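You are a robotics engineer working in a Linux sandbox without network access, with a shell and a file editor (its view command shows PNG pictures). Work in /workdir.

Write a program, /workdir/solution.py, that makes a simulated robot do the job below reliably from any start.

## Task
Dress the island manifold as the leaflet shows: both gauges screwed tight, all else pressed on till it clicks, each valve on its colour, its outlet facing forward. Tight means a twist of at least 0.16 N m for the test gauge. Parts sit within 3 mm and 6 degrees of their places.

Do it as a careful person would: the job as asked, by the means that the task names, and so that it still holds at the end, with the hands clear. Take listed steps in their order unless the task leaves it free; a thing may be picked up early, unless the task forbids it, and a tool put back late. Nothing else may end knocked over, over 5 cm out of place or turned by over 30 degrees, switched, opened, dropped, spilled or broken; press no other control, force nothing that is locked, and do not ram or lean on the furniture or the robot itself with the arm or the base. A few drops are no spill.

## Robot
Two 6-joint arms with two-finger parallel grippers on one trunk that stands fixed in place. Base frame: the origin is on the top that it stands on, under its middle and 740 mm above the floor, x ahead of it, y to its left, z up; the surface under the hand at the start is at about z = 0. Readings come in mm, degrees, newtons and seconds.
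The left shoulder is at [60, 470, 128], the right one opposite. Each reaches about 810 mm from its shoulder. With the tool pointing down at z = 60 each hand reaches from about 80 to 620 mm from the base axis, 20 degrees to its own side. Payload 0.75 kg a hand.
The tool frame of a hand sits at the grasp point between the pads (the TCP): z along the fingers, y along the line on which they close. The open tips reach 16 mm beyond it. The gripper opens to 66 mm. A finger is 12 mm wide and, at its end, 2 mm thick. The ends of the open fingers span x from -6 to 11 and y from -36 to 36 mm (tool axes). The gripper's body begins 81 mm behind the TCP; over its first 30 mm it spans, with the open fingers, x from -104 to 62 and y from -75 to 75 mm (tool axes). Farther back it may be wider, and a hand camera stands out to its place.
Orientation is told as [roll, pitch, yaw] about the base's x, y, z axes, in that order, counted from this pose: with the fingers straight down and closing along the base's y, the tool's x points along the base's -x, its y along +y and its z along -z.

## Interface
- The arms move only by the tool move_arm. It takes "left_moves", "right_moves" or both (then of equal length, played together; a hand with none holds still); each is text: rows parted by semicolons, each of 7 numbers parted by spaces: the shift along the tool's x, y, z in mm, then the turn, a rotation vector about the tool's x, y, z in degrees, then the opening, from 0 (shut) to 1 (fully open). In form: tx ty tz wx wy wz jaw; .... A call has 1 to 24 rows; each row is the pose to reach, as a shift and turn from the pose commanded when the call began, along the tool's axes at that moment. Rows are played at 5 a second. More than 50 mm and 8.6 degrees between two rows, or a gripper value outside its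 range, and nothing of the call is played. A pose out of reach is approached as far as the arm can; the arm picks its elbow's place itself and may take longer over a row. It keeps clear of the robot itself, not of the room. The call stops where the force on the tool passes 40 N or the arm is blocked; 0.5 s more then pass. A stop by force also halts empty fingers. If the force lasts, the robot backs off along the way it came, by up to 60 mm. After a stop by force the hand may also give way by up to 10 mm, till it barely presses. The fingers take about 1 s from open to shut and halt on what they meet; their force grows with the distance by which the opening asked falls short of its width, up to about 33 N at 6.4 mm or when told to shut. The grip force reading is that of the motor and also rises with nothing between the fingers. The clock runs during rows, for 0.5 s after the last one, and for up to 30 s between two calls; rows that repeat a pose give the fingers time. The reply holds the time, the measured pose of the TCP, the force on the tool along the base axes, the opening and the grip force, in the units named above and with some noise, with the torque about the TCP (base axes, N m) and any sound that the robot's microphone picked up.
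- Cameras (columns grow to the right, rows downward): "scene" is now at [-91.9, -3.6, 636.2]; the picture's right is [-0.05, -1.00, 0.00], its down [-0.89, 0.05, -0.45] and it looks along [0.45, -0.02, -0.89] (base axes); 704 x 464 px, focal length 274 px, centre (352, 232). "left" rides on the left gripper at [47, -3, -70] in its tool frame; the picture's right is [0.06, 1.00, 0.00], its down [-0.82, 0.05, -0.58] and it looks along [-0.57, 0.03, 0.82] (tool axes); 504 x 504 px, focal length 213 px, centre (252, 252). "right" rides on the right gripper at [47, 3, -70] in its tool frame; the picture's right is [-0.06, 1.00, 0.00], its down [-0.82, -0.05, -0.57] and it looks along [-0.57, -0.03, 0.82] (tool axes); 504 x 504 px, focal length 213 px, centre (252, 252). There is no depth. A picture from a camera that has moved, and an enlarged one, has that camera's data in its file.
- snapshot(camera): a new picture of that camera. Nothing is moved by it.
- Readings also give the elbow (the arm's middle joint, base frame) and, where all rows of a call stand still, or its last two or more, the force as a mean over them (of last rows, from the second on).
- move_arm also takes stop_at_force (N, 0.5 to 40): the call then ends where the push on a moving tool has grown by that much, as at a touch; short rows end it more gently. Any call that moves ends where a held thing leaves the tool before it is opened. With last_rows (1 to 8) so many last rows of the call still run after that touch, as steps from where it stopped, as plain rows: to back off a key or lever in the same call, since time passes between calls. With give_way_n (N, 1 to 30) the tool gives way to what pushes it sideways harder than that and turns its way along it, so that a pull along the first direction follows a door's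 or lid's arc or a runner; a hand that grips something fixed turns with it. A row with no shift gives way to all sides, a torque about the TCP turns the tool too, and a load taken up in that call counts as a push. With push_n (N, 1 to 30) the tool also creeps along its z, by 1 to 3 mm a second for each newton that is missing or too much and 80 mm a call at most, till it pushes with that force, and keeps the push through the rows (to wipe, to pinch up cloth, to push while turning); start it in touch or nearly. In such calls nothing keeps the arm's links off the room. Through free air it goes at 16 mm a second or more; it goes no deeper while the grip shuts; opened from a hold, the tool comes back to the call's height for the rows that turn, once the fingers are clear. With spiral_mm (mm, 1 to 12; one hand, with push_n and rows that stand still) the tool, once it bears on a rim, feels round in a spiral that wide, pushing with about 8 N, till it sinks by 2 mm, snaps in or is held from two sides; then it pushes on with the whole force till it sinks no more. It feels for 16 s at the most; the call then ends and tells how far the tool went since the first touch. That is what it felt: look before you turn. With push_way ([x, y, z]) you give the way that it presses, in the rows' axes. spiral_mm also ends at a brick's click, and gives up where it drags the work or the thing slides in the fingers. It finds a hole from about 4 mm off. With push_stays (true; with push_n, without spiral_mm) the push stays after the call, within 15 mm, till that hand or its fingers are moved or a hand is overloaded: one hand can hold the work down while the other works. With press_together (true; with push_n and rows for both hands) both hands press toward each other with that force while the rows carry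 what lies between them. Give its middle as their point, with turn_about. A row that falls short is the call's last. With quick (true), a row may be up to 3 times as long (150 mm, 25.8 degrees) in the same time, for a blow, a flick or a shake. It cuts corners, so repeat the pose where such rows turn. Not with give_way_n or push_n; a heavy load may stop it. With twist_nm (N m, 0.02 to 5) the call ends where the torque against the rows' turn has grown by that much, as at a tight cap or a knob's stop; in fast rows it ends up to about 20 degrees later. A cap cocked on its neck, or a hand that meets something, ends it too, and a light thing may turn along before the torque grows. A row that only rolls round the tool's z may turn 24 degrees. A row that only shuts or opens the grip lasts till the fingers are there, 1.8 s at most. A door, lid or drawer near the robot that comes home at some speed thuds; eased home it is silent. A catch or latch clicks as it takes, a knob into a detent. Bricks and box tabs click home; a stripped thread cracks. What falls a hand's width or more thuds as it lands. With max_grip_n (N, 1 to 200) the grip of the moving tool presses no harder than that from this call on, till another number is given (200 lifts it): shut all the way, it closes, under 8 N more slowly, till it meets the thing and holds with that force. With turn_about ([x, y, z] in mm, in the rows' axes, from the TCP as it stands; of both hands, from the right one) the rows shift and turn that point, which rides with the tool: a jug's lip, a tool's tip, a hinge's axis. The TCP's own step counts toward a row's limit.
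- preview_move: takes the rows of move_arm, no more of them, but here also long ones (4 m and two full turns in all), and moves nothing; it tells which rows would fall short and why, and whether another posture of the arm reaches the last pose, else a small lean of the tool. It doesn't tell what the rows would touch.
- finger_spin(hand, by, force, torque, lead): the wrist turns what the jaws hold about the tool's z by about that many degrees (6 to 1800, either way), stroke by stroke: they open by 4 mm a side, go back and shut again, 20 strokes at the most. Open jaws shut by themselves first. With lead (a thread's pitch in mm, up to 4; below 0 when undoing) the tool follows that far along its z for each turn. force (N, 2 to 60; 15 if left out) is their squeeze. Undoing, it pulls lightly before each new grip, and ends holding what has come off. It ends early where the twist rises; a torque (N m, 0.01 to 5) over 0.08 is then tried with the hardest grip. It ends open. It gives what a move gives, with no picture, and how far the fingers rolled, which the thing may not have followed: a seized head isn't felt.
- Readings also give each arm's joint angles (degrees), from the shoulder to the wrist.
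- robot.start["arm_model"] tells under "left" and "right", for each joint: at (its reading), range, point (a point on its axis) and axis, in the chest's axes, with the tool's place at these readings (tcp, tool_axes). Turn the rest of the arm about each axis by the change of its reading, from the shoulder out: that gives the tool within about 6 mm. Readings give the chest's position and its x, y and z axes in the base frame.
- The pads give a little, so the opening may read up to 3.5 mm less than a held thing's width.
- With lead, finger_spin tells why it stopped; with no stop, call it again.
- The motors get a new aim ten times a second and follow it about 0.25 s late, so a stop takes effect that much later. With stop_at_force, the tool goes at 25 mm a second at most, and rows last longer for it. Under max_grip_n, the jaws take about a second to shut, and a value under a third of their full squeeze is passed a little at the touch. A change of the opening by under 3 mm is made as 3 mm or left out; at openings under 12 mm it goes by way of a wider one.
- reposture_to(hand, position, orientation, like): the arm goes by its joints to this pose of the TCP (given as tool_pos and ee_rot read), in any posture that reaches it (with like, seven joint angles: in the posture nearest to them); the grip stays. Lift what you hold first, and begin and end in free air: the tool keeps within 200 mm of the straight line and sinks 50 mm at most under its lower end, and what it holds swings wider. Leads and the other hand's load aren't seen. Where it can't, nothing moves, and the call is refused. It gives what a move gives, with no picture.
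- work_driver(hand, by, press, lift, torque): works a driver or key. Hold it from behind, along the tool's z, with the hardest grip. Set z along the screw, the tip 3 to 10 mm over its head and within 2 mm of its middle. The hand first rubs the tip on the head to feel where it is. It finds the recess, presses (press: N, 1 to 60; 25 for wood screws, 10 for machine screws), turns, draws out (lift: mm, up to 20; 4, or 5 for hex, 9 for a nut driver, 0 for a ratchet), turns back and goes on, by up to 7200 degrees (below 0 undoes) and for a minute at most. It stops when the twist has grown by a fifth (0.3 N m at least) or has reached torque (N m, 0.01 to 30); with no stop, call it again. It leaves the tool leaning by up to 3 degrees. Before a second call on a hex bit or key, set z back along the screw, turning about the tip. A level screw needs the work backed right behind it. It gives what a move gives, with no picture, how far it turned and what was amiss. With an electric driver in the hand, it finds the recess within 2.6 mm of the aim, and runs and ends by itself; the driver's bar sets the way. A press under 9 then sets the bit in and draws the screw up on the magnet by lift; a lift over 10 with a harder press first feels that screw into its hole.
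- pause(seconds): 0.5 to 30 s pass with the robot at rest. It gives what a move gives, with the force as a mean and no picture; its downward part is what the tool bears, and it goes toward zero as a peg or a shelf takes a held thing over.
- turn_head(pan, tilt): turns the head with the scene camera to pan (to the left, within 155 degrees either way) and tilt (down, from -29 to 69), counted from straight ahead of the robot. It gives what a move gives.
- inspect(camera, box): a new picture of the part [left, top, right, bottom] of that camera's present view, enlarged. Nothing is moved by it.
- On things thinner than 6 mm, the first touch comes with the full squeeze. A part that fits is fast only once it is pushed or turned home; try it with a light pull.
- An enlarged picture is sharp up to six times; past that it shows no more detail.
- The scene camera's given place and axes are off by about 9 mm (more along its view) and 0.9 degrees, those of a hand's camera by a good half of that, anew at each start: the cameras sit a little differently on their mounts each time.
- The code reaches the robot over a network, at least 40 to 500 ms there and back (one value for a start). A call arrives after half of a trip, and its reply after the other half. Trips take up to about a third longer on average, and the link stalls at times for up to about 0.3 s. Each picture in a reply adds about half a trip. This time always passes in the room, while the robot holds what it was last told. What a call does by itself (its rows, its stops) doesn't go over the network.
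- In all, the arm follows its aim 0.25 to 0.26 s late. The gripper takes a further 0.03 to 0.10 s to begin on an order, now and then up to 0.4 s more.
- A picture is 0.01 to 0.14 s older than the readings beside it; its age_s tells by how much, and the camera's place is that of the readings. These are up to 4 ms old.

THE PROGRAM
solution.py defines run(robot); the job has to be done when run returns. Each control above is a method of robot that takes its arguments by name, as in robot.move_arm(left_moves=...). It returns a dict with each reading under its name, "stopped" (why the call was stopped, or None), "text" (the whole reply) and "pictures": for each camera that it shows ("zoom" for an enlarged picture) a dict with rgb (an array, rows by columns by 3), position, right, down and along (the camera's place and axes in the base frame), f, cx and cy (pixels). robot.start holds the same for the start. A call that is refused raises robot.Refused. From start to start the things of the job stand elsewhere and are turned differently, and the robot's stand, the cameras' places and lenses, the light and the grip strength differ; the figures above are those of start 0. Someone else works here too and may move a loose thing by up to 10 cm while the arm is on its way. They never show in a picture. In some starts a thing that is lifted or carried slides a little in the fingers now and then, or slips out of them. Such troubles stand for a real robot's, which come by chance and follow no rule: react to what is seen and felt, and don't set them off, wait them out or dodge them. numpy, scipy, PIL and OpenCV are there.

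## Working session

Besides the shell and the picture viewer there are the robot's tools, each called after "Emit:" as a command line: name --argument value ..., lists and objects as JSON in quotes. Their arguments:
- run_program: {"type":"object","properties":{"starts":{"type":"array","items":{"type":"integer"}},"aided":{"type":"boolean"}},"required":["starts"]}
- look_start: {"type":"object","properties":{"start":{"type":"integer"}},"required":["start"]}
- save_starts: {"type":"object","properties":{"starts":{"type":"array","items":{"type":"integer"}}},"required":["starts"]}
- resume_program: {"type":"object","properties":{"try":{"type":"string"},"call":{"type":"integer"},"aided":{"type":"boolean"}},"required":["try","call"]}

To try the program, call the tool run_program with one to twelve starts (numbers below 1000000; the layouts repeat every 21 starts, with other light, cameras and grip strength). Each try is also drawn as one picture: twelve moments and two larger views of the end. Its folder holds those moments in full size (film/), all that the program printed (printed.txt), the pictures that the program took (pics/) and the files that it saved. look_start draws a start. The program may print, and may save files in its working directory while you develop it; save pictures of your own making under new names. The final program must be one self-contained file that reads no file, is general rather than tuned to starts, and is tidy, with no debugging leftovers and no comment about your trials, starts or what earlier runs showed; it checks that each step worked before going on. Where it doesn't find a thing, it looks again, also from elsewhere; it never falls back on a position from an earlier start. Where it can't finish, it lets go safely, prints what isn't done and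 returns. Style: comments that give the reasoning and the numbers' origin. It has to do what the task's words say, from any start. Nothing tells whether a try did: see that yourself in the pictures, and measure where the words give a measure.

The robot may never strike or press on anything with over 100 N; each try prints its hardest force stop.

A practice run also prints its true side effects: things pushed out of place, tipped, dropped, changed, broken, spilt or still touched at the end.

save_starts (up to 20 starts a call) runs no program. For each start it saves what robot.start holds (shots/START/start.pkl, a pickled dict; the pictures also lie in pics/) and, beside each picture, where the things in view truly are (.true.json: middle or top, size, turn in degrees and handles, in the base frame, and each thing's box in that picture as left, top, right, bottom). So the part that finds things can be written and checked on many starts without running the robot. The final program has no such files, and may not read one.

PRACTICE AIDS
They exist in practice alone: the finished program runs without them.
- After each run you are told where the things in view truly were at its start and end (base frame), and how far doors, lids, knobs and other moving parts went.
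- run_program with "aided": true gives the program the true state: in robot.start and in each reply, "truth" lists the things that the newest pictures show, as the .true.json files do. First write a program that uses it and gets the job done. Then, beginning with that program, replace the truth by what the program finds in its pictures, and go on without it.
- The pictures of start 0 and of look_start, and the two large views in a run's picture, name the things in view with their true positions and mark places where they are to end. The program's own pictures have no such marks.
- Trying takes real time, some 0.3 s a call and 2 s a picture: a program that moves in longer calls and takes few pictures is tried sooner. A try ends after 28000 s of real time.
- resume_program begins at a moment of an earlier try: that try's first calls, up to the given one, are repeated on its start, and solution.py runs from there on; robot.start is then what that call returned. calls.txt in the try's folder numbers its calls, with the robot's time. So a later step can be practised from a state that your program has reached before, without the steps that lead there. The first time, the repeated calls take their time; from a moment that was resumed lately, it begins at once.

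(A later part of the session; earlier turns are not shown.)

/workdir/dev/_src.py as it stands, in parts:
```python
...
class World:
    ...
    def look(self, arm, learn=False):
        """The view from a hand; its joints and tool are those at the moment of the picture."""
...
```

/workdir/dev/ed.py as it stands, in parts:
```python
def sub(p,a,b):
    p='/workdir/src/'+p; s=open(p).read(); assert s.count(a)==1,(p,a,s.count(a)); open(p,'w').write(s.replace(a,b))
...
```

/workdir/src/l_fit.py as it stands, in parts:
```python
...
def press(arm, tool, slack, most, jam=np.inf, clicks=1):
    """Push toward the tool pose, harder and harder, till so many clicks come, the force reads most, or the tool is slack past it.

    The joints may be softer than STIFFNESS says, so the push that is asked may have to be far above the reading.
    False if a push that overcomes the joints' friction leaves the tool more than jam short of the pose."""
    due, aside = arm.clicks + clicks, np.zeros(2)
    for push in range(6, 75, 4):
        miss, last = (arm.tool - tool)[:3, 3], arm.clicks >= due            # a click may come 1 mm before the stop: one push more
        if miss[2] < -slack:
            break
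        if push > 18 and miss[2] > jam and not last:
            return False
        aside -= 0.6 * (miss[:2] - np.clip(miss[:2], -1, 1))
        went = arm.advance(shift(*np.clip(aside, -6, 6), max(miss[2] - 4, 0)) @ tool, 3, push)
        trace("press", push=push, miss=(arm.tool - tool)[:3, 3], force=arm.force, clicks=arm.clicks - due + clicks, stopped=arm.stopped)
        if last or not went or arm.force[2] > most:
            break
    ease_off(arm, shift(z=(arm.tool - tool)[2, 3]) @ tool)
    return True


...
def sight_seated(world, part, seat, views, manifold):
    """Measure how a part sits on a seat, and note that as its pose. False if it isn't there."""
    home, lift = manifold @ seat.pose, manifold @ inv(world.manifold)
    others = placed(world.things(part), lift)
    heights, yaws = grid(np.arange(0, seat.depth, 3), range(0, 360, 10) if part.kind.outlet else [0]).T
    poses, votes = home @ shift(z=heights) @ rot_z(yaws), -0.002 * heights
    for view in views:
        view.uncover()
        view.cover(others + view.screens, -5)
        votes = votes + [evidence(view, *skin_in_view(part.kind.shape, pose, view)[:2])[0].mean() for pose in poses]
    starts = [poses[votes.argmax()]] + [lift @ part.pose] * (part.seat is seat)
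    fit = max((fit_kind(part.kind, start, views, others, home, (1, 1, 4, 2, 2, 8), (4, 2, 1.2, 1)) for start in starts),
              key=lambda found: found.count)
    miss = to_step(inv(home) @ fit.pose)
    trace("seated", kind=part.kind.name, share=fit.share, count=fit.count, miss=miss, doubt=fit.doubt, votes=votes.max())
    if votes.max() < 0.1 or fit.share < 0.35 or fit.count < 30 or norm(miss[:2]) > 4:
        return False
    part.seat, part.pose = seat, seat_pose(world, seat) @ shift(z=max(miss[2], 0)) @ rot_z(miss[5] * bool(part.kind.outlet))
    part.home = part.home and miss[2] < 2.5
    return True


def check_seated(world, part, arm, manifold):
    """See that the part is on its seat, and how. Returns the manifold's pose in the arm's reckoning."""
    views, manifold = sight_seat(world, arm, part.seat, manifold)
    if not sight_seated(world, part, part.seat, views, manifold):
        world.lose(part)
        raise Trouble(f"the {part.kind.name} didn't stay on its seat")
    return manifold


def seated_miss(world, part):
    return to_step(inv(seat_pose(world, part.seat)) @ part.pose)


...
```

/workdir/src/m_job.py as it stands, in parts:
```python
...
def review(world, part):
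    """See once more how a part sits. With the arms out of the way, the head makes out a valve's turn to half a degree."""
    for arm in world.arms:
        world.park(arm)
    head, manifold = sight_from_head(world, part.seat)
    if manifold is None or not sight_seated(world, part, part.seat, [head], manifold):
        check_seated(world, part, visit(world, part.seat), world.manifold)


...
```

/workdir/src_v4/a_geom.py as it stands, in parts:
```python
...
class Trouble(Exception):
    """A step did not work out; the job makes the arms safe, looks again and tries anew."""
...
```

```bash
cd /workdir/dev; python3 - <<'E'
from ed import *
sub('l_fit.py',"""    part.home = part.home and miss[2] < 2.5
    return True
""","""    return True
""")
sub('l_fit.py',"""        raise Trouble(f"the {part.kind.name} didn't stay on its seat")
    return manifold
""","""        raise Trouble(f"the {part.kind.name} didn't stay on its seat")
    part.home = part.home and seated_miss(world, part)[2] < 2.5
    return manifold
""")
sub('m_job.py','''    """See once more how a part sits. With the arms out of the way, the head makes out a valve's turn to half a degree."""
''','''    """See once more how a part sits. With the arms out of the way, the head makes out a valve's turn to half a degree.

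    From above it misjudges a height by up to 4 mm, so where that is in doubt a hand has a look."""
''')
sub('m_job.py',"""    if manifold is None or not sight_seated(world, part, part.seat, [head], manifold):
""","""    if manifold is None or not sight_seated(world, part, part.seat, [head], manifold) or seated_miss(world, part)[2] > 5:
""")
E
python3 build.py rec.py; cd ..; cat src/a_geom.py src/b_shape.py src/b_solid.py src/c_colours.py
```

```text
2643 lines
import collections
import contextlib
import functools
import heapq
import itertools

import cv2
import numpy as np
from scipy.optimize import least_squares
from scipy.spatial.transform import Rotation


class Trouble(Exception):
    """A step did not work out; the job makes the arms safe, looks again and tries anew."""


# --------------------------------------------------------------------------------------------------
# Poses: 4 x 4 matrices, or stacks of them. Lengths are in mm, angles in degrees, forces in N.
# --------------------------------------------------------------------------------------------------

X, Y, Z = np.eye(3)
SAME = np.eye(4)
inv, norm = np.linalg.inv, np.linalg.norm


def shift(x=0.0, y=0.0, z=0.0):
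    pose = np.zeros(np.broadcast(x, y, z).shape + (4, 4)) + SAME
    pose[..., 0, 3], pose[..., 1, 3], pose[..., 2, 3] = x, y, z
    return pose


def axis_turn(axis, angle):
    i, j = (axis + 1) % 3, (axis + 2) % 3
    pose = np.zeros(np.shape(angle) + (4, 4)) + SAME
    pose[..., i, i] = pose[..., j, j] = np.cos(np.radians(angle))
    pose[..., j, i] = np.sin(np.radians(angle))
    pose[..., i, j] = -pose[..., j, i]
    return pose


def rot_x(angle):
    return axis_turn(0, angle)


def rot_y(angle):
    return axis_turn(1, angle)


def rot_z(angle):
    return axis_turn(2, angle)


def from_step(step):
    """The pose of a step: a shift and a rotation vector, as in a row of move_arm."""
    step = np.asarray(step, float)
    pose = shift(*step.T[:3])
    pose[..., :3, :3] = Rotation.from_rotvec(step[..., 3:], degrees=True).as_matrix()
    return pose


def to_step(pose):
    return np.concatenate([pose[..., :3, 3], Rotation.from_matrix(pose[..., :3, :3]).as_rotvec(degrees=True)], -1)


def carry(pose, points):
    points = np.asarray(points, float)
    return points @ np.swapaxes(pose[..., :3, :3], -1, -2) + (pose[..., None, :3, 3] if points.ndim > 1 else pose[..., :3, 3])


def unit(vector):
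    return vector / np.maximum(norm(vector, axis=-1, keepdims=True), 1e-9)


def angle_between(a, b):
    return np.degrees(np.arccos(np.clip(np.sum(unit(a) * unit(b), -1), -1, 1)))


def bearing(x, y):
    return np.degrees(np.arctan2(y, x))


def wrap(angle):
    return (angle + 180) % 360 - 180


def grid(*ranges):
    return np.array(list(itertools.product(*ranges)), float)


def span(half, step):
    return np.arange(-round(half / step), round(half / step) + 1) * step


# --------------------------------------------------------------------------------------------------
# Shapes: solids of cones and prisms, each with a material, that rays can be cast on.
# --------------------------------------------------------------------------------------------------

WOOD, BOARD, BRASS, COPPER, STEEL, WHITE, BLACK, RED, BLUE, GREEN, YELLOW, OTHER = range(12)


def rectangle(x, y):
    return [(x[0], y[0]), (x[1], y[0]), (x[1], y[1]), (x[0], y[1])]


class Shape:
    def __init__(self, spacing):
        self.spacing = spacing                  # between the sample points on an edge, mm
        self.cone_rows, self.prism_rows, self.edge_rows = [], [], []

    def turned(self, frame, *profile):
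        """A turned surface about the frame's z: (radius, height), material, (radius, height), ..."""
        for (r0, h0), material, (r1, h1) in zip(profile[0::2], profile[1::2], profile[2::2]):
            h1 = h1 if abs(h1 - h0) > 0.01 else h0 + 0.01           # a flat ring is a very flat cone
            self.cone_rows.append([*frame[:3, 3], *frame[:3, 2], r0, h0, r1, h1, material])
        for radius, height in profile[0::2]:
            a = np.linspace(0, 2 * np.pi, int(6.3 * radius / self.spacing), endpoint=False)
            out = np.c_[np.cos(a), np.sin(a), 0 * a]
            self.edge_rows.append(np.c_[carry(frame, radius * out + height * Z), np.cross(Z, out) @ frame[:3, :3].T])
        return self

    def prism(self, frame, corners, low, high, material, top_corners=None):
        """A convex prism along the frame's z, tapered if top_corners differ; corners go round anticlockwise."""
        foot = carry(frame, [(*corner, low) for corner in corners])
        top = carry(frame, [(*corner, high) for corner in top_corners or corners])
        sides, rise = np.roll(foot, -1, 0) - foot, top - foot
        normals = np.r_[unit(np.cross(sides, rise)), [-frame[:3, 2], frame[:3, 2]]]
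        planes = np.c_[normals, np.sum(normals * np.r_[foot, [foot[0], top[0]]], 1)]
        middle = (foot + top).mean(0) / 2
        self.prism_rows.append((np.resize(planes, (8, 4)), [*middle, norm(np.r_[foot, top] - middle, axis=1).max(), material]))
        for start, way in [*zip(foot, sides), *zip(top, np.roll(top, -1, 0) - top), *zip(foot, rise)]:
            count = int(norm(way) / self.spacing)
            share = (np.arange(count)[:, None] + 0.5) / max(count, 1)
            self.edge_rows.append(np.c_[start + share * way, np.tile(unit(way), (count, 1))])
        return self

    def box(self, frame, x, y, z, material):
        return self.prism(frame, rectangle(x, y), *z, material)

    def hexagon(self, frame, across, low, high, material):
        """A flat faces the frame's x."""
        a = np.radians(np.arange(30, 390, 60))
        return self.prism(frame, across / 3 ** 0.5 * np.c_[np.cos(a), np.sin(a)], low, high, material)

    def done(self):
        self.cones = np.array(self.cone_rows, float).reshape(-1, 11)
        self.planes = np.array([row[0] for row in self.prism_rows]).reshape(-1, 8, 4)
        self.edges = np.concatenate(self.edge_rows)
        r0, h0, r1, h1, material = self.cones[:, 6:].T
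        balls = np.c_[self.cones[:, :3] + self.cones[:, 3:6] * (h0 + h1)[:, None] / 2,
                      np.hypot(np.maximum(r0, r1), (h1 - h0) / 2), material]
        self.balls = np.r_[balls, np.array([row[1] for row in self.prism_rows]).reshape(-1, 5)]
        low, high = self.edges[:, :3].min(0), self.edges[:, :3].max(0)
        self.middle, self.radius = (low + high) / 2, norm(high - low) / 2 + 2
        return self

    def cast(self, eye, rays):
        """Distance and material of the first hit of each unit ray; inf and WOOD for a miss."""
        depth, material = np.full(len(rays), np.inf), np.full(len(rays), WOOD)
        to_ball = self.balls[:, :3] - eye
        touch = np.sum(to_ball ** 2, 1) - self.balls[:, 3] ** 2
        ray, solid = np.nonzero(rays @ to_ball.T > np.where(touch > 0, np.sqrt(np.abs(touch)), -np.inf))
        on_cone = solid < len(self.cones)
        reach = np.empty(len(ray))
        with np.errstate(invalid="ignore", divide="ignore"):
            reach[on_cone] = cone_hits(self.cones[solid[on_cone]], eye, rays[ray[on_cone]])
            reach[~on_cone] = prism_hits(self.planes[solid[~on_cone] - len(self.cones)], eye, rays[ray[~on_cone]])
        order = np.flatnonzero(np.isfinite(reach))
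        order = order[np.argsort(-reach[order])]                    # the nearest hit is written last
        depth[ray[order]], material[ray[order]] = reach[order], self.balls[solid[order], 4]
        return depth, material

    def contour(self, eye):
        """Points and directions of all lines where an edge may show: corners, rims and cones' sides."""
        cones = self.cones[np.abs(self.cones[:, 9] - self.cones[:, 7]) > self.spacing / 2]
        origin, axis = cones[:, :3], cones[:, 3:6]
        r0, h0, r1, h1 = cones[:, 6:10].T[:, :, None]
        height = np.sum((eye - origin) * axis, 1, keepdims=True)
        radial = eye - origin - height * axis
        # A line of sight grazes the cone at this angle round its axis, counted from the eye's side.
        cos = (r0 + (r1 - r0) * (height - h0) / (h1 - h0)) / np.maximum(norm(radial, axis=1, keepdims=True), 1e-6)
        cos = np.clip(cos, -1, 1)
        count = np.ceil(np.abs(h1 - h0)[:, 0] / self.spacing).astype(int)
        index = np.repeat(np.arange(len(cones)), count)
        share = ((np.arange(len(index)) - (np.cumsum(count) - count)[index] + 0.5) / count[index])[:, None]
        rows = [self.edges]
        for side in (-1, 1):
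            out = cos * unit(radial) + side * np.sqrt(1 - cos ** 2) * np.cross(axis, unit(radial))
            start, way = origin + h0 * axis + r0 * out, (h1 - h0) * axis + (r1 - r0) * out
            rows.append(np.c_[start[index] + share * way[index], unit(way)[index]])
        rows = np.concatenate(rows)
        return rows[:, :3], rows[:, 3:]


def cone_hits(cones, eye, rays):
    offset, axis = eye - cones[:, :3], cones[:, 3:6]
    r0, h0, r1, h1 = cones[:, 6:10].T
    slope = (r1 - r0) / (h1 - h0)
    height, climb = np.sum(offset * axis, 1), np.sum(rays * axis, 1)
    radius = r0 + slope * (height - h0)
    a = 1 - climb ** 2 * (1 + slope ** 2)
    b = np.sum(offset * rays, 1) - height * climb - radius * slope * climb
    c = np.sum(offset ** 2, 1) - height ** 2 - radius ** 2
    roots = (-b + np.array([[-1], [1]]) * np.sqrt(b * b - a * c)) / a
    share = (height + roots * climb - h0) / (h1 - h0)
    return np.where((roots > 0) & (share >= 0) & (share <= 1), roots, np.inf).min(0)


def prism_hits(planes, eye, rays):
    closing = np.einsum("npk,nk->np", planes[..., :3], rays)
    reach = (planes[..., 3] - planes[..., :3] @ eye) / closing
    enter = np.where(closing < 0, reach, -np.inf).max(1)
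    leave = np.where(closing >= 0, reach, np.inf).min(1)
    return np.where((enter <= leave) & (enter > 0), enter, np.inf)


def cast_all(things, eye, rays):
    """The first hit on any of the (shape, pose) pairs: distance, material and the pair's index."""
    depth, material, owner = np.full(len(rays), np.inf), np.full(len(rays), WOOD), np.full(len(rays), -1)
    for index, (shape, pose) in enumerate(things):
        to_middle = carry(pose, shape.middle) - eye
        touch = to_middle @ to_middle - shape.radius ** 2
        near = np.flatnonzero(rays @ to_middle > (np.sqrt(touch) if touch > 0 else -np.inf))
        if len(near):
            reach, found = shape.cast(carry(inv(pose), eye), rays[near] @ pose[:3, :3])
            first = reach < depth[near]
            depth[near[first]], material[near[first]], owner[near[first]] = reach[first], found[first], index
    return depth, material, owner


# --------------------------------------------------------------------------------------------------
# Room: obstacles are plain solids, and what moves among them is a set of balls.
# --------------------------------------------------------------------------------------------------


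class Solid:
    """An obstacle: a box from z = low to high whose upright edges are rounded; with no width, a cylinder."""

    def __init__(self, pose, low, high, radius=0.0, half_x=0.0, half_y=0.0):
        self.pose, self.radius = pose @ shift(z=(low + high) / 2), radius
        self.half = np.array([half_x, half_y, (high - low) / 2])
        self.bounds = np.abs(self.pose[:3, :3]) @ (self.half + (radius, radius, 0))

    def moved(self, pose):
        return Solid(pose @ self.pose, -self.half[2], self.half[2], self.radius, *self.half[:2])

    def balls(self):
        """Small balls that line a cylinder's skin."""
        around, along = grid(range(0, 360, 45), np.linspace(-1, 1, int(self.half[2] / 10) + 2)).T
        skin = self.pose @ rot_z(around) @ shift(self.radius - 1, 0, along * (self.half[2] - 1))
        return np.c_[skin[:, :3, 3], np.full(len(skin), 1.5)]

    def distance(self, points):
        x, y, z = np.moveaxis(np.abs((points - self.pose[:3, 3]) @ self.pose[:3, :3]) - self.half, -1, 0)
        side = np.hypot(np.maximum(x, 0), np.maximum(y, 0)) + np.minimum(np.maximum(x, y), 0) - self.radius
        return np.hypot(np.maximum(side, 0), np.maximum(z, 0)) + np.minimum(np.maximum(side, z), 0)


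def box_solid(pose, x, y, z):
    return Solid(pose @ shift(np.mean(x), np.mean(y)), *z, 0, np.ptp(x) / 2, np.ptp(y) / 2)


def clearance(balls, solids, enough=30.0):
    """For each set of balls (sets by balls by 4), its least distance from the solids, up to enough."""
    least = np.full(len(balls), enough)
    low, high = (balls[..., :3] - balls[..., 3:]).min(1) - enough, (balls[..., :3] + balls[..., 3:]).max(1) + enough
    for solid in solids:
        middle = solid.pose[:3, 3]
        near = np.all((low < middle + solid.bounds) & (high > middle - solid.bounds), 1)
        if near.any():
            least[near] = np.minimum(least[near], (solid.distance(balls[near, :, :3]) - balls[near, :, 3]).min(1))
    return least
# How each material looks, measured over pictures of all three cameras in varied light, as a few normal
# distributions each: weight; mean and spread of the three colour features; their correlations.
COLOURS = [
    (WOOD, 0.89, (0.401, 0.263, 0.00), (0.008, 0.007, 0.22), (-0.59, -0.43, 0.34)),
    (WOOD, 0.09, (0.380, 0.285, 0.32), (0.013, 0.014, 0.23), (-0.87, -0.55, 0.53)),
    (WOOD, 0.02, (0.406, 0.258, -0.58), (0.012, 0.013, 0.28), (-0.83, -0.34, 0.37)),
    (BOARD, 0.90, (0.422, 0.239, -0.12), (0.010, 0.010, 0.30), (-0.76, -0.46, 0.41)),
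    (BOARD, 0.10, (0.403, 0.260, -0.38), (0.045, 0.049, 0.57), (-0.99, -0.76, 0.77)),
    (BRASS, 0.47, (0.483, 0.152, -0.10), (0.016, 0.016, 0.27), (-0.87, -0.66, 0.59)),
    (BRASS, 0.40, (0.521, 0.126, -0.49), (0.034, 0.035, 0.28), (-0.95, -0.49, 0.47)),
    (BRASS, 0.13, (0.404, 0.236, 0.43), (0.043, 0.051, 0.31), (-0.96, -0.65, 0.56)),
    (COPPER, 0.94, (0.553, 0.160, -0.39), (0.039, 0.031, 0.34), (-0.97, -0.68, 0.67)),
    (COPPER, 0.06, (0.462, 0.228, -0.03), (0.070, 0.058, 0.58), (-0.97, -0.83, 0.77)),
    (STEEL, 0.80, (0.338, 0.331, 0.26), (0.016, 0.018, 0.34), (-0.91, -0.49, 0.47)),
    (STEEL, 0.20, (0.389, 0.277, -0.23), (0.026, 0.030, 0.35), (-0.94, -0.69, 0.71)),
    (WHITE, 0.83, (0.333, 0.336, 0.56), (0.009, 0.009, 0.25), (-0.69, -0.42, 0.41)),
    (WHITE, 0.17, (0.347, 0.320, 0.11), (0.022, 0.024, 0.51), (-0.94, -0.57, 0.57)),
    (BLACK, 0.65, (0.393, 0.274, -1.03), (0.026, 0.029, 0.35), (-0.96, -0.43, 0.41)),
    (BLACK, 0.25, (0.516, 0.205, -2.05), (0.077, 0.049, 0.46), (-0.93, -0.01, -0.18)),
    (BLACK, 0.10, (0.220, 0.480, -1.80), (0.040, 0.050, 0.35), (-0.93, 0.00, 0.00)),
    (RED, 0.80, (0.586, 0.197, -0.16), (0.048, 0.029, 0.25), (-0.98, -0.59, 0.59)),
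    (RED, 0.20, (0.607, 0.172, -0.68), (0.047, 0.026, 0.40), (-0.93, -0.50, 0.54)),
    (BLUE, 0.73, (0.199, 0.509, -0.06), (0.019, 0.022, 0.24), (-0.94, 0.20, -0.25)),
    (BLUE, 0.27, (0.244, 0.460, -0.42), (0.033, 0.039, 0.47), (-0.97, 0.25, -0.29)),
    (GREEN, 0.59, (0.252, 0.298, -0.36), (0.015, 0.010, 0.27), (-0.09, -0.03, 0.37)),
    (GREEN, 0.41, (0.290, 0.278, -0.52), (0.031, 0.021, 0.49), (-0.30, 0.31, 0.52)),
    (YELLOW, 0.89, (0.497, 0.117, 0.02), (0.026, 0.032, 0.38), (-0.91, -0.67, 0.46)),
    (YELLOW, 0.11, (0.431, 0.184, 0.45), (0.036, 0.042, 0.18), (-0.95, -0.27, 0.28)),
]
```

Emit:
run_program --starts '[64,65,66,67,68,69,70,71,72,73,74,75]'

```text
start 64: the program ran to its end; ended at 2740 s after 1523 calls; force stops 2, the hardest at 52 N; side effects: mf wheel blue on the floor; picture: runs/034_start64/film.png
truly, at the start (base frame, mm): red banded valve middle [492.0, 306.0, 12.0], turned 138.0 degrees; red handwheel middle [308.0, -407.0, 10.0], turned 106.0 degrees; yellow banded valve middle [109.0, 72.0, 12.0], turned -152.0 degrees; red handwheel middle [202.0, -132.0, 10.0], turned -115.0 degrees; blue banded valve middle [211.0, 272.0, 12.0], turned -1.0 degrees; blue handwheel middle [390.0, -431.0, 10.0], turned 19.0 degrees; green banded valve middle [484.0, 417.0, 12.0], turned 165.0 degrees; blue handwheel middle [133.0, -150.0, 10.0], turned 148.0 degrees; white banded valve middle [198.0, 149.0, 12.0], turned 0.0 degrees; blue handwheel middle [369.0, -250.0, 10.0], turned -172.0 degrees; test gauge middle [163.0, -358.0, 25.0], turned -107.0 degrees; water hammer arrester middle [465.0, 231.0, 12.0], turned -36.0 degrees; red supply pipe middle [376.0, 363.0, 61.0], turned -104.0 degrees; test gauge middle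 [454.0, -252.0, 25.0], turned -157.0 degrees; water hammer arrester middle [361.0, -346.0, 13.0], turned 178.0 degrees; blue supply pipe middle [362.0, 308.0, 61.0], turned -104.0 degrees
truly, at the end (base frame, mm): red banded valve middle [355.0, -25.0, 98.0], turned -89.0 degrees; red handwheel middle [362.0, -25.0, 128.0], turned -100.0 degrees; yellow banded valve middle [355.0, -85.0, 98.0], turned -90.0 degrees; red handwheel middle [362.0, -85.0, 128.0], turned -25.0 degrees; blue banded valve middle [271.0, -25.0, 98.0], turned -90.0 degrees; blue handwheel middle [83.0, -966.0, -730.0], turned -87.0 degrees; green banded valve middle [271.0, -86.0, 98.0], turned -92.0 degrees; blue handwheel middle [278.0, -145.0, 128.0], turned 44.0 degrees; white banded valve middle [271.0, -145.0, 98.0], turned -91.0 degrees; blue handwheel middle [278.0, -25.0, 128.0], turned -128.0 degrees; test gauge middle [278.0, 100.0, 91.0], turned 58.0 degrees; water hammer arrester middle [278.0, 35.0, 113.0], turned -178.0 degrees; red supply pipe middle [362.0, 160.0, 121.0], turned -133.0 degrees; test gauge middle [362.0, 100.0, 91.0], turned 95.0 degrees; water hammer arrester middle [362.0, 35.0, 113.0], turned -79.0 degrees; blue supply pipe middle [278.0, 160.0, 121.0], turned 91.0 degrees
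1247 front blue handwheel on the green valve: no blue handwheel is in sight
1299 front blue handwheel on the green valve: no blue handwheel is in sight
1379 front blue handwheel on the green valve: no blue handwheel is in sight
1441 front blue handwheel on the green valve: no blue handwheel is in sight
1505 front blue handwheel on the green valve: no blue handwheel is in sight
1523 Not done: front blue handwheel on the green valve
calls 1523 pics 515 sim 2726 cpu 310 real 2383

start 65: the program ran to its end; ended at 1574 s after 920 calls; force stops 0; side effects: none; picture: runs/034_start65/film.png
truly, at the start (base frame, mm): red banded valve middle [225.0, 304.0, 12.0], turned -106.0 degrees; red handwheel middle [65.0, -178.0, 10.0], turned 159.0 degrees; yellow banded valve middle [163.0, -41.0, 12.0], turned 48.0 degrees; red handwheel middle [557.0, -250.0, 10.0], turned -82.0 degrees; blue banded valve middle [395.0, 526.0, 12.0], turned 75.0 degrees; blue handwheel middle [138.0, -124.0, 10.0], turned 149.0 degrees; green banded valve middle [130.0, 219.0, 12.0], turned 92.0 degrees; blue handwheel middle [201.0, -269.0, 10.0], turned 14.0 degrees; white banded valve middle [198.0, 51.0, 12.0], turned -56.0 degrees; blue handwheel middle [304.0, -393.0, 10.0], turned -56.0 degrees; test gauge middle [335.0, -257.0, 25.0], turned 137.0 degrees; water hammer arrester middle [296.0, 229.0, 13.0], turned 176.0 degrees; red supply pipe middle [392.0, 340.0, 61.0], turned -89.0 degrees; test gauge middle [441.0, -451.0, 25.0], turned 130.0 degrees; water hammer arrester middle [216.0, -395.0, 13.0], turned 96.0 degrees; blue supply pipe middle [393.0, 284.0, 61.0], turned -89.0 degrees
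truly, at the end (base frame, mm): red banded valve middle [355.0, -25.0, 98.0], turned -89.0 degrees; red handwheel middle [362.0, -25.0, 128.0], turned 10.0 degrees; yellow banded valve middle [355.0, -85.0, 98.0], turned -90.0 degrees; red handwheel middle [362.0, -85.0, 128.0], turned -38.0 degrees; blue banded valve middle [271.0, -25.0, 98.0], turned -90.0 degrees; blue handwheel middle [278.0, -25.0, 128.0], turned -152.0 degrees; green banded valve middle [271.0, -85.0, 98.0], turned -92.0 degrees; blue handwheel middle [278.0, -145.0, 128.0], turned 118.0 degrees; white banded valve middle [271.0, -145.0, 98.0], turned -91.0 degrees; blue handwheel middle [278.0, -85.0, 128.0], turned -100.0 degrees; test gauge middle [362.0, 100.0, 91.0], turned 60.0 degrees; water hammer arrester middle [278.0, 35.0, 113.0], turned 152.0 degrees; red supply pipe middle [362.0, 160.0, 121.0], turned -73.0 degrees; test gauge middle [278.0, 100.0, 91.0], turned 147.0 degrees; water hammer arrester middle [362.0, 35.0, 113.0], turned -158.0 degrees; blue supply pipe middle [278.0, 160.0, 121.0], turned 116.0 degrees
77 back gauge: the left arm was stopped: stopped in row 5 (left hand): the held thing left the tool; the commande
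494 back yellow valve: the left arm was stopped: stopped in row 6 (left hand): the held thing left the tool; the c
920 The manifold is dressed.
calls 920 pics 290 sim 1556 cpu 218 real 1616

start 66: the program ran to its end; ended at 1468 s after 910 calls; force stops 0; side effects: none; picture: runs/034_start66/film.png
truly, at the start (base frame, mm): red banded valve middle [418.0, 249.0, 12.0], turned 94.0 degrees; red handwheel middle [190.0, 103.0, 10.0], turned 92.0 degrees; yellow banded valve middle [507.0, 236.0, 12.0], turned 133.0 degrees; red handwheel middle [103.0, 49.0, 10.0], turned -103.0 degrees; blue banded valve middle [146.0, 273.0, 12.0], turned 97.0 degrees; blue handwheel middle [196.0, -73.0, 10.0], turned -144.0 degrees; green banded valve middle [203.0, 388.0, 12.0], turned -160.0 degrees; blue handwheel middle [108.0, -180.0, 10.0], turned 34.0 degrees; white banded valve middle [496.0, 491.0, 12.0], turned -133.0 degrees; blue handwheel middle [404.0, -305.0, 10.0], turned -39.0 degrees; test gauge middle [353.0, -479.0, 25.0], turned -99.0 degrees; water hammer arrester middle [327.0, 366.0, 13.0], turned -85.0 degrees; red supply pipe middle [415.0, 389.0, 61.0], turned -84.0 degrees; test gauge middle [362.0, -209.0, 25.0], turned 29.0 degrees; water hammer arrester middle [244.0, -267.0, 13.0], turned -24.0 degrees; blue supply pipe middle [420.0, 333.0, 61.0], turned -84.0 degrees
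truly, at the end (base frame, mm): red banded valve middle [354.0, -25.0, 98.0], turned -89.0 degrees; red handwheel middle [362.0, -86.0, 128.0], turned 174.0 degrees; yellow banded valve middle [355.0, -86.0, 98.0], turned -89.0 degrees; red handwheel middle [361.0, -26.0, 128.0], turned 161.0 degrees; blue banded valve middle [271.0, -25.0, 98.0], turned -90.0 degrees; blue handwheel middle [278.0, -145.0, 128.0], turned -33.0 degrees; green banded valve middle [271.0, -85.0, 98.0], turned -90.0 degrees; blue handwheel middle [278.0, -85.0, 128.0], turned 108.0 degrees; white banded valve middle [271.0, -145.0, 98.0], turned -89.0 degrees; blue handwheel middle [278.0, -25.0, 128.0], turned 36.0 degrees; test gauge middle [362.0, 100.0, 91.0], turned -158.0 degrees; water hammer arrester middle [278.0, 35.0, 113.0], turned 165.0 degrees; red supply pipe middle [362.0, 160.0, 121.0], turned -122.0 degrees; test gauge middle [278.0, 100.0, 91.0], turned -97.0 degrees; water hammer arrester middle [362.0, 35.0, 113.0], turned -78.0 degrees; blue supply pipe middle [278.0, 160.0, 121.0], turned 97.0 degrees
910 The manifold is dressed.
calls 910 pics 280 sim 1453 cpu 200 real 1529

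start 67: the program ran to its end; ended at 1622 s after 987 calls; force stops 0; side effects: none; picture: runs/034_start67/film.png
truly, at the start (base frame, mm): red banded valve middle [101.0, 79.0, 12.0], turned 158.0 degrees; red handwheel middle [64.0, -68.0, 10.0], turned -171.0 degrees; yellow banded valve middle [196.0, 475.0, 12.0], turned -137.0 degrees; red handwheel middle [432.0, -6.0, 10.0], turned 155.0 degrees; blue banded valve middle [169.0, 11.0, 12.0], turned -177.0 degrees; blue handwheel middle [158.0, -94.0, 10.0], turned 104.0 degrees; green banded valve middle [293.0, 351.0, 12.0], turned -12.0 degrees; blue handwheel middle [100.0, -268.0, 10.0], turned 56.0 degrees; white banded valve middle [135.0, 250.0, 12.0], turned -81.0 degrees; blue handwheel middle [401.0, -255.0, 10.0], turned 144.0 degrees; test gauge middle [304.0, -242.0, 25.0], turned -175.0 degrees; water hammer arrester middle [450.0, 127.0, 13.0], turned -81.0 degrees; red supply pipe middle [446.0, 334.0, 61.0], turned -104.0 degrees; test gauge middle [320.0, -327.0, 25.0], turned 7.0 degrees; water hammer arrester middle [366.0, -485.0, 13.0], turned 30.0 degrees; blue supply pipe middle [432.0, 280.0, 61.0], turned -104.0 degrees
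truly, at the end (base frame, mm): red banded valve middle [354.0, -25.0, 98.0], turned -90.0 degrees; red handwheel middle [361.0, -25.0, 128.0], turned 39.0 degrees; yellow banded valve middle [355.0, -85.0, 98.0], turned -89.0 degrees; red handwheel middle [362.0, -85.0, 128.0], turned 174.0 degrees; blue banded valve middle [270.0, -26.0, 98.0], turned -90.0 degrees; blue handwheel middle [278.0, -85.0, 128.0], turned -106.0 degrees; green banded valve middle [271.0, -85.0, 98.0], turned -91.0 degrees; blue handwheel middle [278.0, -145.0, 128.0], turned 88.0 degrees; white banded valve middle [271.0, -145.0, 98.0], turned -92.0 degrees; blue handwheel middle [277.0, -26.0, 128.0], turned -155.0 degrees; test gauge middle [362.0, 100.0, 91.0], turned 70.0 degrees; water hammer arrester middle [362.0, 35.0, 113.0], turned 160.0 degrees; red supply pipe middle [362.0, 160.0, 121.0], turned 61.0 degrees; test gauge middle [278.0, 100.0, 91.0], turned 40.0 degrees; water hammer arrester middle [278.0, 35.0, 113.0], turned -80.0 degrees; blue supply pipe middle [278.0, 160.0, 121.0], turned 93.0 degrees
677 front white valve: the left arm was stopped: stopped in row 5 (left hand): the held thing left the tool; the c
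805 back red handwheel on the yellow valve: the red handwheel has slid in the fingers
987 The manifold is dressed.
calls 987 pics 297 sim 1608 cpu 215 real 1640

start 68: the program ran to its end; ended at 1681 s after 952 calls; force stops 0; side effects: none; picture: runs/034_start68/film.png
truly, at the start (base frame, mm): red banded valve middle [326.0, 421.0, 12.0], turned 144.0 degrees; red handwheel middle [330.0, -271.0, 10.0], turned 33.0 degrees; yellow banded valve middle [176.0, 241.0, 12.0], turned 86.0 degrees; red handwheel middle [203.0, -133.0, 10.0], turned -136.0 degrees; blue banded valve middle [193.0, 464.0, 12.0], turned -71.0 degrees; blue handwheel middle [263.0, -266.0, 10.0], turned -101.0 degrees; green banded valve middle [80.0, 259.0, 12.0], turned -41.0 degrees; blue handwheel middle [432.0, -425.0, 10.0], turned 85.0 degrees; white banded valve middle [100.0, 85.0, 12.0], turned -106.0 degrees; blue handwheel middle [448.0, -212.0, 10.0], turned -108.0 degrees; test gauge middle [189.0, 51.0, 25.0], turned 93.0 degrees; water hammer arrester middle [522.0, 356.0, 13.0], turned -105.0 degrees; red supply pipe middle [408.0, 292.0, 61.0], turned -101.0 degrees; test gauge middle [246.0, -448.0, 25.0], turned 158.0 degrees; water hammer arrester middle [97.0, -335.0, 13.0], turned -24.0 degrees; blue supply pipe middle [397.0, 237.0, 61.0], turned -101.0 degrees
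truly, at the end (base frame, mm): red banded valve middle [354.0, -26.0, 98.0], turned -90.0 degrees; red handwheel middle [361.0, -26.0, 128.0], turned -44.0 degrees; yellow banded valve middle [355.0, -85.0, 98.0], turned -91.0 degrees; red handwheel middle [362.0, -86.0, 128.0], turned -60.0 degrees; blue banded valve middle [271.0, -25.0, 98.0], turned -89.0 degrees; blue handwheel middle [278.0, -85.0, 128.0], turned 4.0 degrees; green banded valve middle [271.0, -85.0, 98.0], turned -90.0 degrees; blue handwheel middle [278.0, -25.0, 128.0], turned -133.0 degrees; white banded valve middle [270.0, -145.0, 98.0], turned -91.0 degrees; blue handwheel middle [277.0, -146.0, 128.0], turned 34.0 degrees; test gauge middle [362.0, 100.0, 91.0], turned -38.0 degrees; water hammer arrester middle [362.0, 35.0, 113.0], turned -68.0 degrees; red supply pipe middle [362.0, 160.0, 121.0], turned -64.0 degrees; test gauge middle [278.0, 100.0, 91.0], turned -78.0 degrees; water hammer arrester middle [278.0, 35.0, 113.0], turned 120.0 degrees; blue supply pipe middle [278.0, 160.0, 121.0], turned 124.0 degrees
475 back yellow valve: the left arm was stopped: stopped in row 7 (left hand): the held thing left the tool; the c
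952 The manifold is dressed.
calls 952 pics 295 sim 1663 cpu 190 real 1658

start 69: the program ran to its end; ended at 2435 s after 1098 calls; force stops 0; side effects: none; picture: runs/034_start69/film.png
truly, at the start (base frame, mm): red banded valve middle [194.0, 249.0, 12.0], turned 63.0 degrees; red handwheel middle [147.0, -316.0, 10.0], turned -160.0 degrees; yellow banded valve middle [220.0, 119.0, 32.0], turned 47.0 degrees; red handwheel middle [255.0, -398.0, 10.0], turned 9.0 degrees; blue banded valve middle [436.0, 122.0, 12.0], turned 116.0 degrees; blue handwheel middle [196.0, -178.0, 10.0], turned -27.0 degrees; green banded valve middle [535.0, 263.0, 12.0], turned -172.0 degrees; blue handwheel middle [183.0, -404.0, 10.0], turned 77.0 degrees; white banded valve middle [200.0, 359.0, 12.0], turned 169.0 degrees; blue handwheel middle [139.0, -104.0, 10.0], turned -135.0 degrees; test gauge middle [438.0, -45.0, 25.0], turned 162.0 degrees; water hammer arrester middle [298.0, 250.0, 13.0], turned -30.0 degrees; red supply pipe middle [422.0, 355.0, 61.0], turned -69.0 degrees; test gauge middle [471.0, -284.0, 25.0], turned -164.0 degrees; water hammer arrester middle [296.0, -267.0, 13.0], turned 52.0 degrees; blue supply pipe middle [442.0, 303.0, 61.0], turned -69.0 degrees
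truly, at the end (base frame, mm): red banded valve middle [354.0, -25.0, 98.0], turned -91.0 degrees; red handwheel middle [361.0, -85.0, 128.0], turned -27.0 degrees; yellow banded valve middle [354.0, -85.0, 98.0], turned -90.0 degrees; red handwheel middle [361.0, -26.0, 128.0], turned -173.0 degrees; blue banded valve middle [271.0, -25.0, 98.0], turned -90.0 degrees; blue handwheel middle [278.0, -85.0, 128.0], turned 99.0 degrees; green banded valve middle [271.0, -85.0, 98.0], turned -87.0 degrees; blue handwheel middle [278.0, -145.0, 128.0], turned -22.0 degrees; white banded valve middle [271.0, -145.0, 98.0], turned -90.0 degrees; blue handwheel middle [278.0, -25.0, 128.0], turned 102.0 degrees; test gauge middle [278.0, 100.0, 91.0], turned 57.0 degrees; water hammer arrester middle [278.0, 35.0, 113.0], turned -93.0 degrees; red supply pipe middle [362.0, 160.0, 121.0], turned -107.0 degrees; test gauge middle [362.0, 100.0, 91.0], turned 93.0 degrees; water hammer arrester middle [362.0, 35.0, 113.0], turned 144.0 degrees; blue supply pipe middle [278.0, 160.0, 121.0], turned 139.0 degrees
1098 The manifold is dressed.
calls 1098 pics 304 sim 2406 cpu 231 real 2074

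start 70: the program ran to its end; ended at 1861 s after 931 calls; force stops 0; side effects: none; picture: runs/034_start70/film.png
truly, at the start (base frame, mm): red banded valve middle [275.0, 244.0, 12.0], turned 60.0 degrees; red handwheel middle [407.0, -471.0, 10.0], turned 29.0 degrees; yellow banded valve middle [145.0, 67.0, 12.0], turned -95.0 degrees; red handwheel middle [487.0, -206.0, 10.0], turned -112.0 degrees; blue banded valve middle [38.0, 249.0, 12.0], turned -27.0 degrees; blue handwheel middle [308.0, -441.0, 10.0], turned 148.0 degrees; green banded valve middle [223.0, 505.0, 12.0], turned -110.0 degrees; blue handwheel middle [428.0, -186.0, 10.0], turned -9.0 degrees; white banded valve middle [558.0, 369.0, 12.0], turned 81.0 degrees; blue handwheel middle [390.0, -363.0, 10.0], turned -119.0 degrees; test gauge middle [78.0, -96.0, 25.0], turned 32.0 degrees; water hammer arrester middle [400.0, 153.0, 13.0], turned 132.0 degrees; red supply pipe middle [384.0, 306.0, 61.0], turned -70.0 degrees; test gauge middle [395.0, -90.0, 25.0], turned 62.0 degrees; water hammer arrester middle [334.0, -291.0, 13.0], turned -88.0 degrees; blue supply pipe middle [403.0, 253.0, 61.0], turned -70.0 degrees
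truly, at the end (base frame, mm): red banded valve middle [305.0, -25.0, 98.0], turned -90.0 degrees; red handwheel middle [312.0, -25.0, 128.0], turned 172.0 degrees; yellow banded valve middle [305.0, -85.0, 98.0], turned -90.0 degrees; red handwheel middle [312.0, -85.0, 128.0], turned 173.0 degrees; blue banded valve middle [221.0, -25.0, 98.0], turned -90.0 degrees; blue handwheel middle [228.0, -85.0, 128.0], turned -77.0 degrees; green banded valve middle [221.0, -85.0, 98.0], turned -90.0 degrees; blue handwheel middle [228.0, -145.0, 128.0], turned 75.0 degrees; white banded valve middle [221.0, -145.0, 98.0], turned -93.0 degrees; blue handwheel middle [228.0, -25.0, 128.0], turned -8.0 degrees; test gauge middle [312.0, 100.0, 91.0], turned -63.0 degrees; water hammer arrester middle [228.0, 35.0, 113.0], turned 25.0 degrees; red supply pipe middle [312.0, 160.0, 121.0], turned -122.0 degrees; test gauge middle [228.0, 100.0, 91.0], turned 140.0 degrees; water hammer arrester middle [312.0, 35.0, 113.0], turned -75.0 degrees; blue supply pipe middle [228.0, 160.0, 121.0], turned 142.0 degrees
931 The manifold is dressed.
calls 931 pics 286 sim 1837 cpu 194 real 1719

start 71: the program ran to its end; ended at 1639 s after 933 calls; force stops 0; side effects: none; picture: runs/034_start71/film.png
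truly, at the start (base frame, mm): red banded valve middle [311.0, 238.0, 12.0], turned -123.0 degrees; red handwheel middle [115.0, -155.0, 10.0], turned 24.0 degrees; yellow banded valve middle [177.0, 200.0, 12.0], turned -149.0 degrees; red handwheel middle [443.0, -30.0, 10.0], turned -1.0 degrees; blue banded valve middle [238.0, 410.0, 12.0], turned 124.0 degrees; blue handwheel middle [461.0, -420.0, 10.0], turned 34.0 degrees; green banded valve middle [492.0, 431.0, 12.0], turned 77.0 degrees; blue handwheel middle [205.0, -514.0, 10.0], turned 90.0 degrees; white banded valve middle [454.0, 112.0, 12.0], turned -156.0 degrees; blue handwheel middle [276.0, -276.0, 10.0], turned 132.0 degrees; test gauge middle [355.0, -328.0, 25.0], turned -89.0 degrees; water hammer arrester middle [446.0, 217.0, 13.0], turned 69.0 degrees; red supply pipe middle [355.0, 375.0, 61.0], turned -117.0 degrees; test gauge middle [128.0, -236.0, 25.0], turned 178.0 degrees; water hammer arrester middle [448.0, -193.0, 13.0], turned -68.0 degrees; blue supply pipe middle [329.0, 325.0, 61.0], turned -117.0 degrees
truly, at the end (base frame, mm): red banded valve middle [355.0, -25.0, 98.0], turned -89.0 degrees; red handwheel middle [362.0, -25.0, 128.0], turned -119.0 degrees; yellow banded valve middle [355.0, -85.0, 98.0], turned -90.0 degrees; red handwheel middle [362.0, -86.0, 128.0], turned -30.0 degrees; blue banded valve middle [271.0, -25.0, 98.0], turned -90.0 degrees; blue handwheel middle [278.0, -25.0, 128.0], turned 174.0 degrees; green banded valve middle [271.0, -85.0, 98.0], turned -92.0 degrees; blue handwheel middle [279.0, -144.0, 128.0], turned 84.0 degrees; white banded valve middle [271.0, -145.0, 98.0], turned -90.0 degrees; blue handwheel middle [278.0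, -85.0, 128.0], turned -124.0 degrees; test gauge middle [278.0, 100.0, 91.0], turned -40.0 degrees; water hammer arrester middle [362.0, 35.0, 113.0], turned 178.0 degrees; red supply pipe middle [362.0, 160.0, 121.0], turned 87.0 degrees; test gauge middle [362.0, 100.0, 91.0], turned 108.0 degrees; water hammer arrester middle [278.0, 35.0, 113.0], turned -81.0 degrees; blue supply pipe middle [278.0, 160.0, 121.0], turned 77.0 degrees
140 front gauge: the right arm was stopped: stopped in row 5 (right hand): the held thing left the tool; the comma
933 The manifold is dressed.
calls 933 pics 296 sim 1621 cpu 194 real 1627

start 72: the program ran to its end; ended at 1814 s after 947 calls; force stops 0; side effects: none; picture: runs/034_start72/film.png
truly, at the start (base frame, mm): red banded valve middle [370.0, 243.0, 12.0], turned 175.0 degrees; red handwheel middle [238.0, -362.0, 10.0], turned -110.0 degrees; yellow banded valve middle [297.0, 459.0, 12.0], turned -66.0 degrees; red handwheel middle [435.0, -193.0, 10.0], turned -143.0 degrees; blue banded valve middle [265.0, 375.0, 12.0], turned 62.0 degrees; blue handwheel middle [115.0, -229.0, 10.0], turned -39.0 degrees; green banded valve middle [120.0, 170.0, 12.0], turned -154.0 degrees; blue handwheel middle [346.0, -449.0, 10.0], turned -8.0 degrees; white banded valve middle [442.0, 81.0, 12.0], turned 108.0 degrees; blue handwheel middle [125.0, -40.0, 10.0], turned -159.0 degrees; test gauge middle [532.0, -375.0, 25.0], turned -91.0 degrees; water hammer arrester middle [164.0, 310.0, 13.0], turned 98.0 degrees; red supply pipe middle [405.0, 391.0, 61.0], turned -54.0 degrees; test gauge middle [301.0, -260.0, 25.0], turned 158.0 degrees; water hammer arrester middle [459.0, -288.0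, 13.0], turned 168.0 degrees; blue supply pipe middle [438.0, 346.0, 61.0], turned -54.0 degrees
truly, at the end (base frame, mm): red banded valve middle [355.0, -25.0, 98.0], turned -89.0 degrees; red handwheel middle [361.0, -25.0, 128.0], turned 56.0 degrees; yellow banded valve middle [355.0, -85.0, 98.0], turned -91.0 degrees; red handwheel middle [362.0, -85.0, 128.0], turned 8.0 degrees; blue banded valve middle [271.0, -25.0, 98.0], turned -90.0 degrees; blue handwheel middle [277.0, -146.0, 128.0], turned 14.0 degrees; green banded valve middle [271.0, -85.0, 98.0], turned -92.0 degrees; blue handwheel middle [278.0, -85.0, 128.0], turned 142.0 degrees; white banded valve middle [270.0, -145.0, 98.0], turned -91.0 degrees; blue handwheel middle [278.0, -25.0, 128.0], turned 22.0 degrees; test gauge middle [278.0, 100.0, 91.0], turned 125.0 degrees; water hammer arrester middle [278.0, 35.0, 113.0], turned -104.0 degrees; red supply pipe middle [362.0, 160.0, 121.0], turned -97.0 degrees; test gauge middle [362.0, 100.0, 91.0], turned 170.0 degrees; water hammer arrester middle [362.0, 35.0, 113.0], turned -72.0 degrees; blue supply pipe middle [278.0, 160.0, 121.0], turned -55.0 degrees
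947 The manifold is dressed.
calls 947 pics 298 sim 1792 cpu 238 real 1783

start 73: the program ran to its end; ended at 1542 s after 937 calls; force stops 0; side effects: none; picture: runs/034_start73/film.png
truly, at the start (base frame, mm): red banded valve middle [500.0, 213.0, 12.0], turned 66.0 degrees; red handwheel middle [82.0, -211.0, 10.0], turned -90.0 degrees; yellow banded valve middle [129.0, 234.0, 12.0], turned -164.0 degrees; red handwheel middle [199.0, -261.0, 10.0], turned -28.0 degrees; blue banded valve middle [247.0, 446.0, 12.0], turned 176.0 degrees; blue handwheel middle [9.0, -112.0, 10.0], turned 106.0 degrees; green banded valve middle [144.0, 23.0, 12.0], turned 106.0 degrees; blue handwheel middle [366.0, -330.0, 10.0], turned 154.0 degrees; white banded valve middle [324.0, 350.0, 12.0], turned -158.0 degrees; blue handwheel middle [142.0, -193.0, 10.0], turned 152.0 degrees; test gauge middle [284.0, -421.0, 25.0], turned 0.0 degrees; water hammer arrester middle [258.0, 180.0, 13.0], turned 173.0 degrees; red supply pipe middle [385.0, 266.0, 61.0], turned -121.0 degrees; test gauge middle [292.0, -275.0, 25.0], turned -149.0 degrees; water hammer arrester middle [249.0, -554.0, 13.0], turned -29.0 degrees; blue supply pipe middle [357.0, 217.0, 61.0], turned -121.0 degrees
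truly, at the end (base frame, mm): red banded valve middle [305.0, -75.0, 98.0], turned -89.0 degrees; red handwheel middle [312.0, -75.0, 128.0], turned 52.0 degrees; yellow banded valve middle [305.0, -135.0, 98.0], turned -91.0 degrees; red handwheel middle [311.0, -135.0, 128.0], turned -126.0 degrees; blue banded valve middle [221.0, -75.0, 98.0], turned -90.0 degrees; blue handwheel middle [228.0, -135.0, 128.0], turned -30.0 degrees; green banded valve middle [221.0, -135.0, 98.0], turned -90.0 degrees; blue handwheel middle [228.0, -75.0, 128.0], turned -64.0 degrees; white banded valve middle [221.0, -195.0, 98.0], turned -90.0 degrees; blue handwheel middle [228.0, -195.0, 128.0], turned -60.0 degrees; test gauge middle [228.0, 50.0, 91.0], turned -128.0 degrees; water hammer arrester middle [228.0, -15.0, 113.0], turned 177.0 degrees; red supply pipe middle [312.0, 110.0, 121.0], turned 129.0 degrees; test gauge middle [312.0, 50.0, 91.0], turned 80.0 degrees; water hammer arrester middle [312.0, -15.0, 113.0], turned -85.0 degrees; blue supply pipe middle [228.0, 110.0, 121.0], turned 91.0 degrees
937 The manifold is dressed.
calls 937 pics 301 sim 1526 cpu 217 real 1627

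start 74: the program ran to its end; ended at 1686 s after 940 calls; force stops 0; side effects: none; picture: runs/034_start74/film.png
truly, at the start (base frame, mm): red banded valve middle [283.0, 582.0, 12.0], turned 131.0 degrees; red handwheel middle [371.0, -273.0, 10.0], turned 80.0 degrees; yellow banded valve middle [419.0, 346.0, 12.0], turned 55.0 degrees; red handwheel middle [150.0, 74.0, 10.0], turned 136.0 degrees; blue banded valve middle [86.0, 167.0, 12.0], turned -37.0 degrees; blue handwheel middle [408.0, -199.0, 10.0], turned 58.0 degrees; green banded valve middle [424.0, 427.0, 12.0], turned 86.0 degrees; blue handwheel middle [526.0, -216.0, 10.0], turned 43.0 degrees; white banded valve middle [453.0, 177.0, 12.0], turned 24.0 degrees; blue handwheel middle [222.0, -176.0, 10.0], turned -31.0 degrees; test gauge middle [385.0, -457.0, 25.0], turned 178.0 degrees; water hammer arrester middle [435.0, 220.0, 47.0], turned 34.0 degrees; red supply pipe middle [306.0, 401.0, 61.0], turned -69.0 degrees; test gauge middle [84.0, -98.0, 25.0], turned 125.0 degrees; water hammer arrester middle [278.0, -355.0, 13.0], turned -159.0 degrees; blue supply pipe middle [326.0, 349.0, 61.0], turned -69.0 degrees
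truly, at the end (base frame, mm): red banded valve middle [355.0, 25.0, 98.0], turned -87.0 degrees; red handwheel middle [361.0, -36.0, 128.0], turned 1.0 degrees; yellow banded valve middle [354.0, -36.0, 98.0], turned -90.0 degrees; red handwheel middle [362.0, 25.0, 128.0], turned 56.0 degrees; blue banded valve middle [271.0, 25.0, 98.0], turned -91.0 degrees; blue handwheel middle [278.0, 25.0, 128.0], turned 1.0 degrees; green banded valve middle [271.0, -35.0, 98.0], turned -92.0 degrees; blue handwheel middle [278.0, -35.0, 128.0], turned -16.0 degrees; white banded valve middle [271.0, -95.0, 98.0], turned -90.0 degrees; blue handwheel middle [278.0, -95.0, 128.0], turned -165.0 degrees; test gauge middle [278.0, 150.0, 91.0], turned 76.0 degrees; water hammer arrester middle [362.0, 85.0, 113.0], turned 48.0 degrees; red supply pipe middle [362.0, 210.0, 121.0], turned -120.0 degrees; test gauge middle [362.0, 150.0, 91.0], turned 84.0 degrees; water hammer arrester middle [278.0, 85.0, 113.0], turned -133.0 degrees; blue supply pipe middle [278.0, 210.0, 121.0], turned -161.0 degrees
940 The manifold is dressed.
calls 940 pics 284 sim 1667 cpu 191 real 1641

start 75: the program ran to its end; ended at 1765 s after 1037 calls; force stops 1, the hardest at 40 N; side effects: none; picture: runs/034_start75/film.png
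truly, at the start (base frame, mm): red banded valve middle [502.0, 466.0, 12.0], turned -91.0 degrees; red handwheel middle [452.0, -115.0, 10.0], turned -44.0 degrees; yellow banded valve middle [434.0, -36.0, 12.0], turned 120.0 degrees; red handwheel middle [208.0, 137.0, 10.0], turned -3.0 degrees; blue banded valve middle [255.0, 432.0, 12.0], turned 164.0 degrees; blue handwheel middle [224.0, -332.0, 10.0], turned -110.0 degrees; green banded valve middle [513.0, 335.0, 12.0], turned -33.0 degrees; blue handwheel middle [118.0, -328.0, 10.0], turned 53.0 degrees; white banded valve middle [259.0, 281.0, 12.0], turned -154.0 degrees; blue handwheel middle [403.0, -331.0, 10.0], turned -108.0 degrees; test gauge middle [528.0, -345.0, 25.0], turned 158.0 degrees; water hammer arrester middle [52.0, 225.0, 13.0], turned 71.0 degrees; red supply pipe middle [385.0, 394.0, 61.0], turned -82.0 degrees; test gauge middle [397.0, -219.0, 25.0], turned 108.0 degrees; water hammer arrester middle [312.0, -251.0, 13.0], turned 63.0 degrees; blue supply pipe middle [392.0, 338.0, 61.0], turned -82.0 degrees
truly, at the end (base frame, mm): red banded valve middle [354.0, -25.0, 98.0], turned -90.0 degrees; red handwheel middle [361.0, -86.0, 128.0], turned 90.0 degrees; yellow banded valve middle [354.0, -85.0, 98.0], turned -93.0 degrees; red handwheel middle [361.0, -25.0, 128.0], turned -103.0 degrees; blue banded valve middle [270.0, -26.0, 98.0], turned -90.0 degrees; blue handwheel middle [278.0, -85.0, 128.0], turned -4.0 degrees; green banded valve middle [271.0, -85.0, 98.0], turned -91.0 degrees; blue handwheel middle [278.0, -145.0, 128.0], turned 137.0 degrees; white banded valve middle [271.0, -145.0, 98.0], turned -91.0 degrees; blue handwheel middle [277.0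, -26.0, 128.0], turned 4.0 degrees; test gauge middle [278.0, 100.0, 91.0], turned -163.0 degrees; water hammer arrester middle [278.0, 35.0, 113.0], turned -57.0 degrees; red supply pipe middle [362.0, 160.0, 121.0], turned -100.0 degrees; test gauge middle [362.0, 100.0, 91.0], turned -73.0 degrees; water hammer arrester middle [362.0, 35.0, 113.0], turned 177.0 degrees; blue supply pipe middle [278.0, 160.0, 121.0], turned -82.0 degrees
596 front blue valve: the right hand doesn't see the blue valve in the other
1037 The manifold is dressed.
calls 1037 pics 312 sim 1750 cpu 206 real 1738
```

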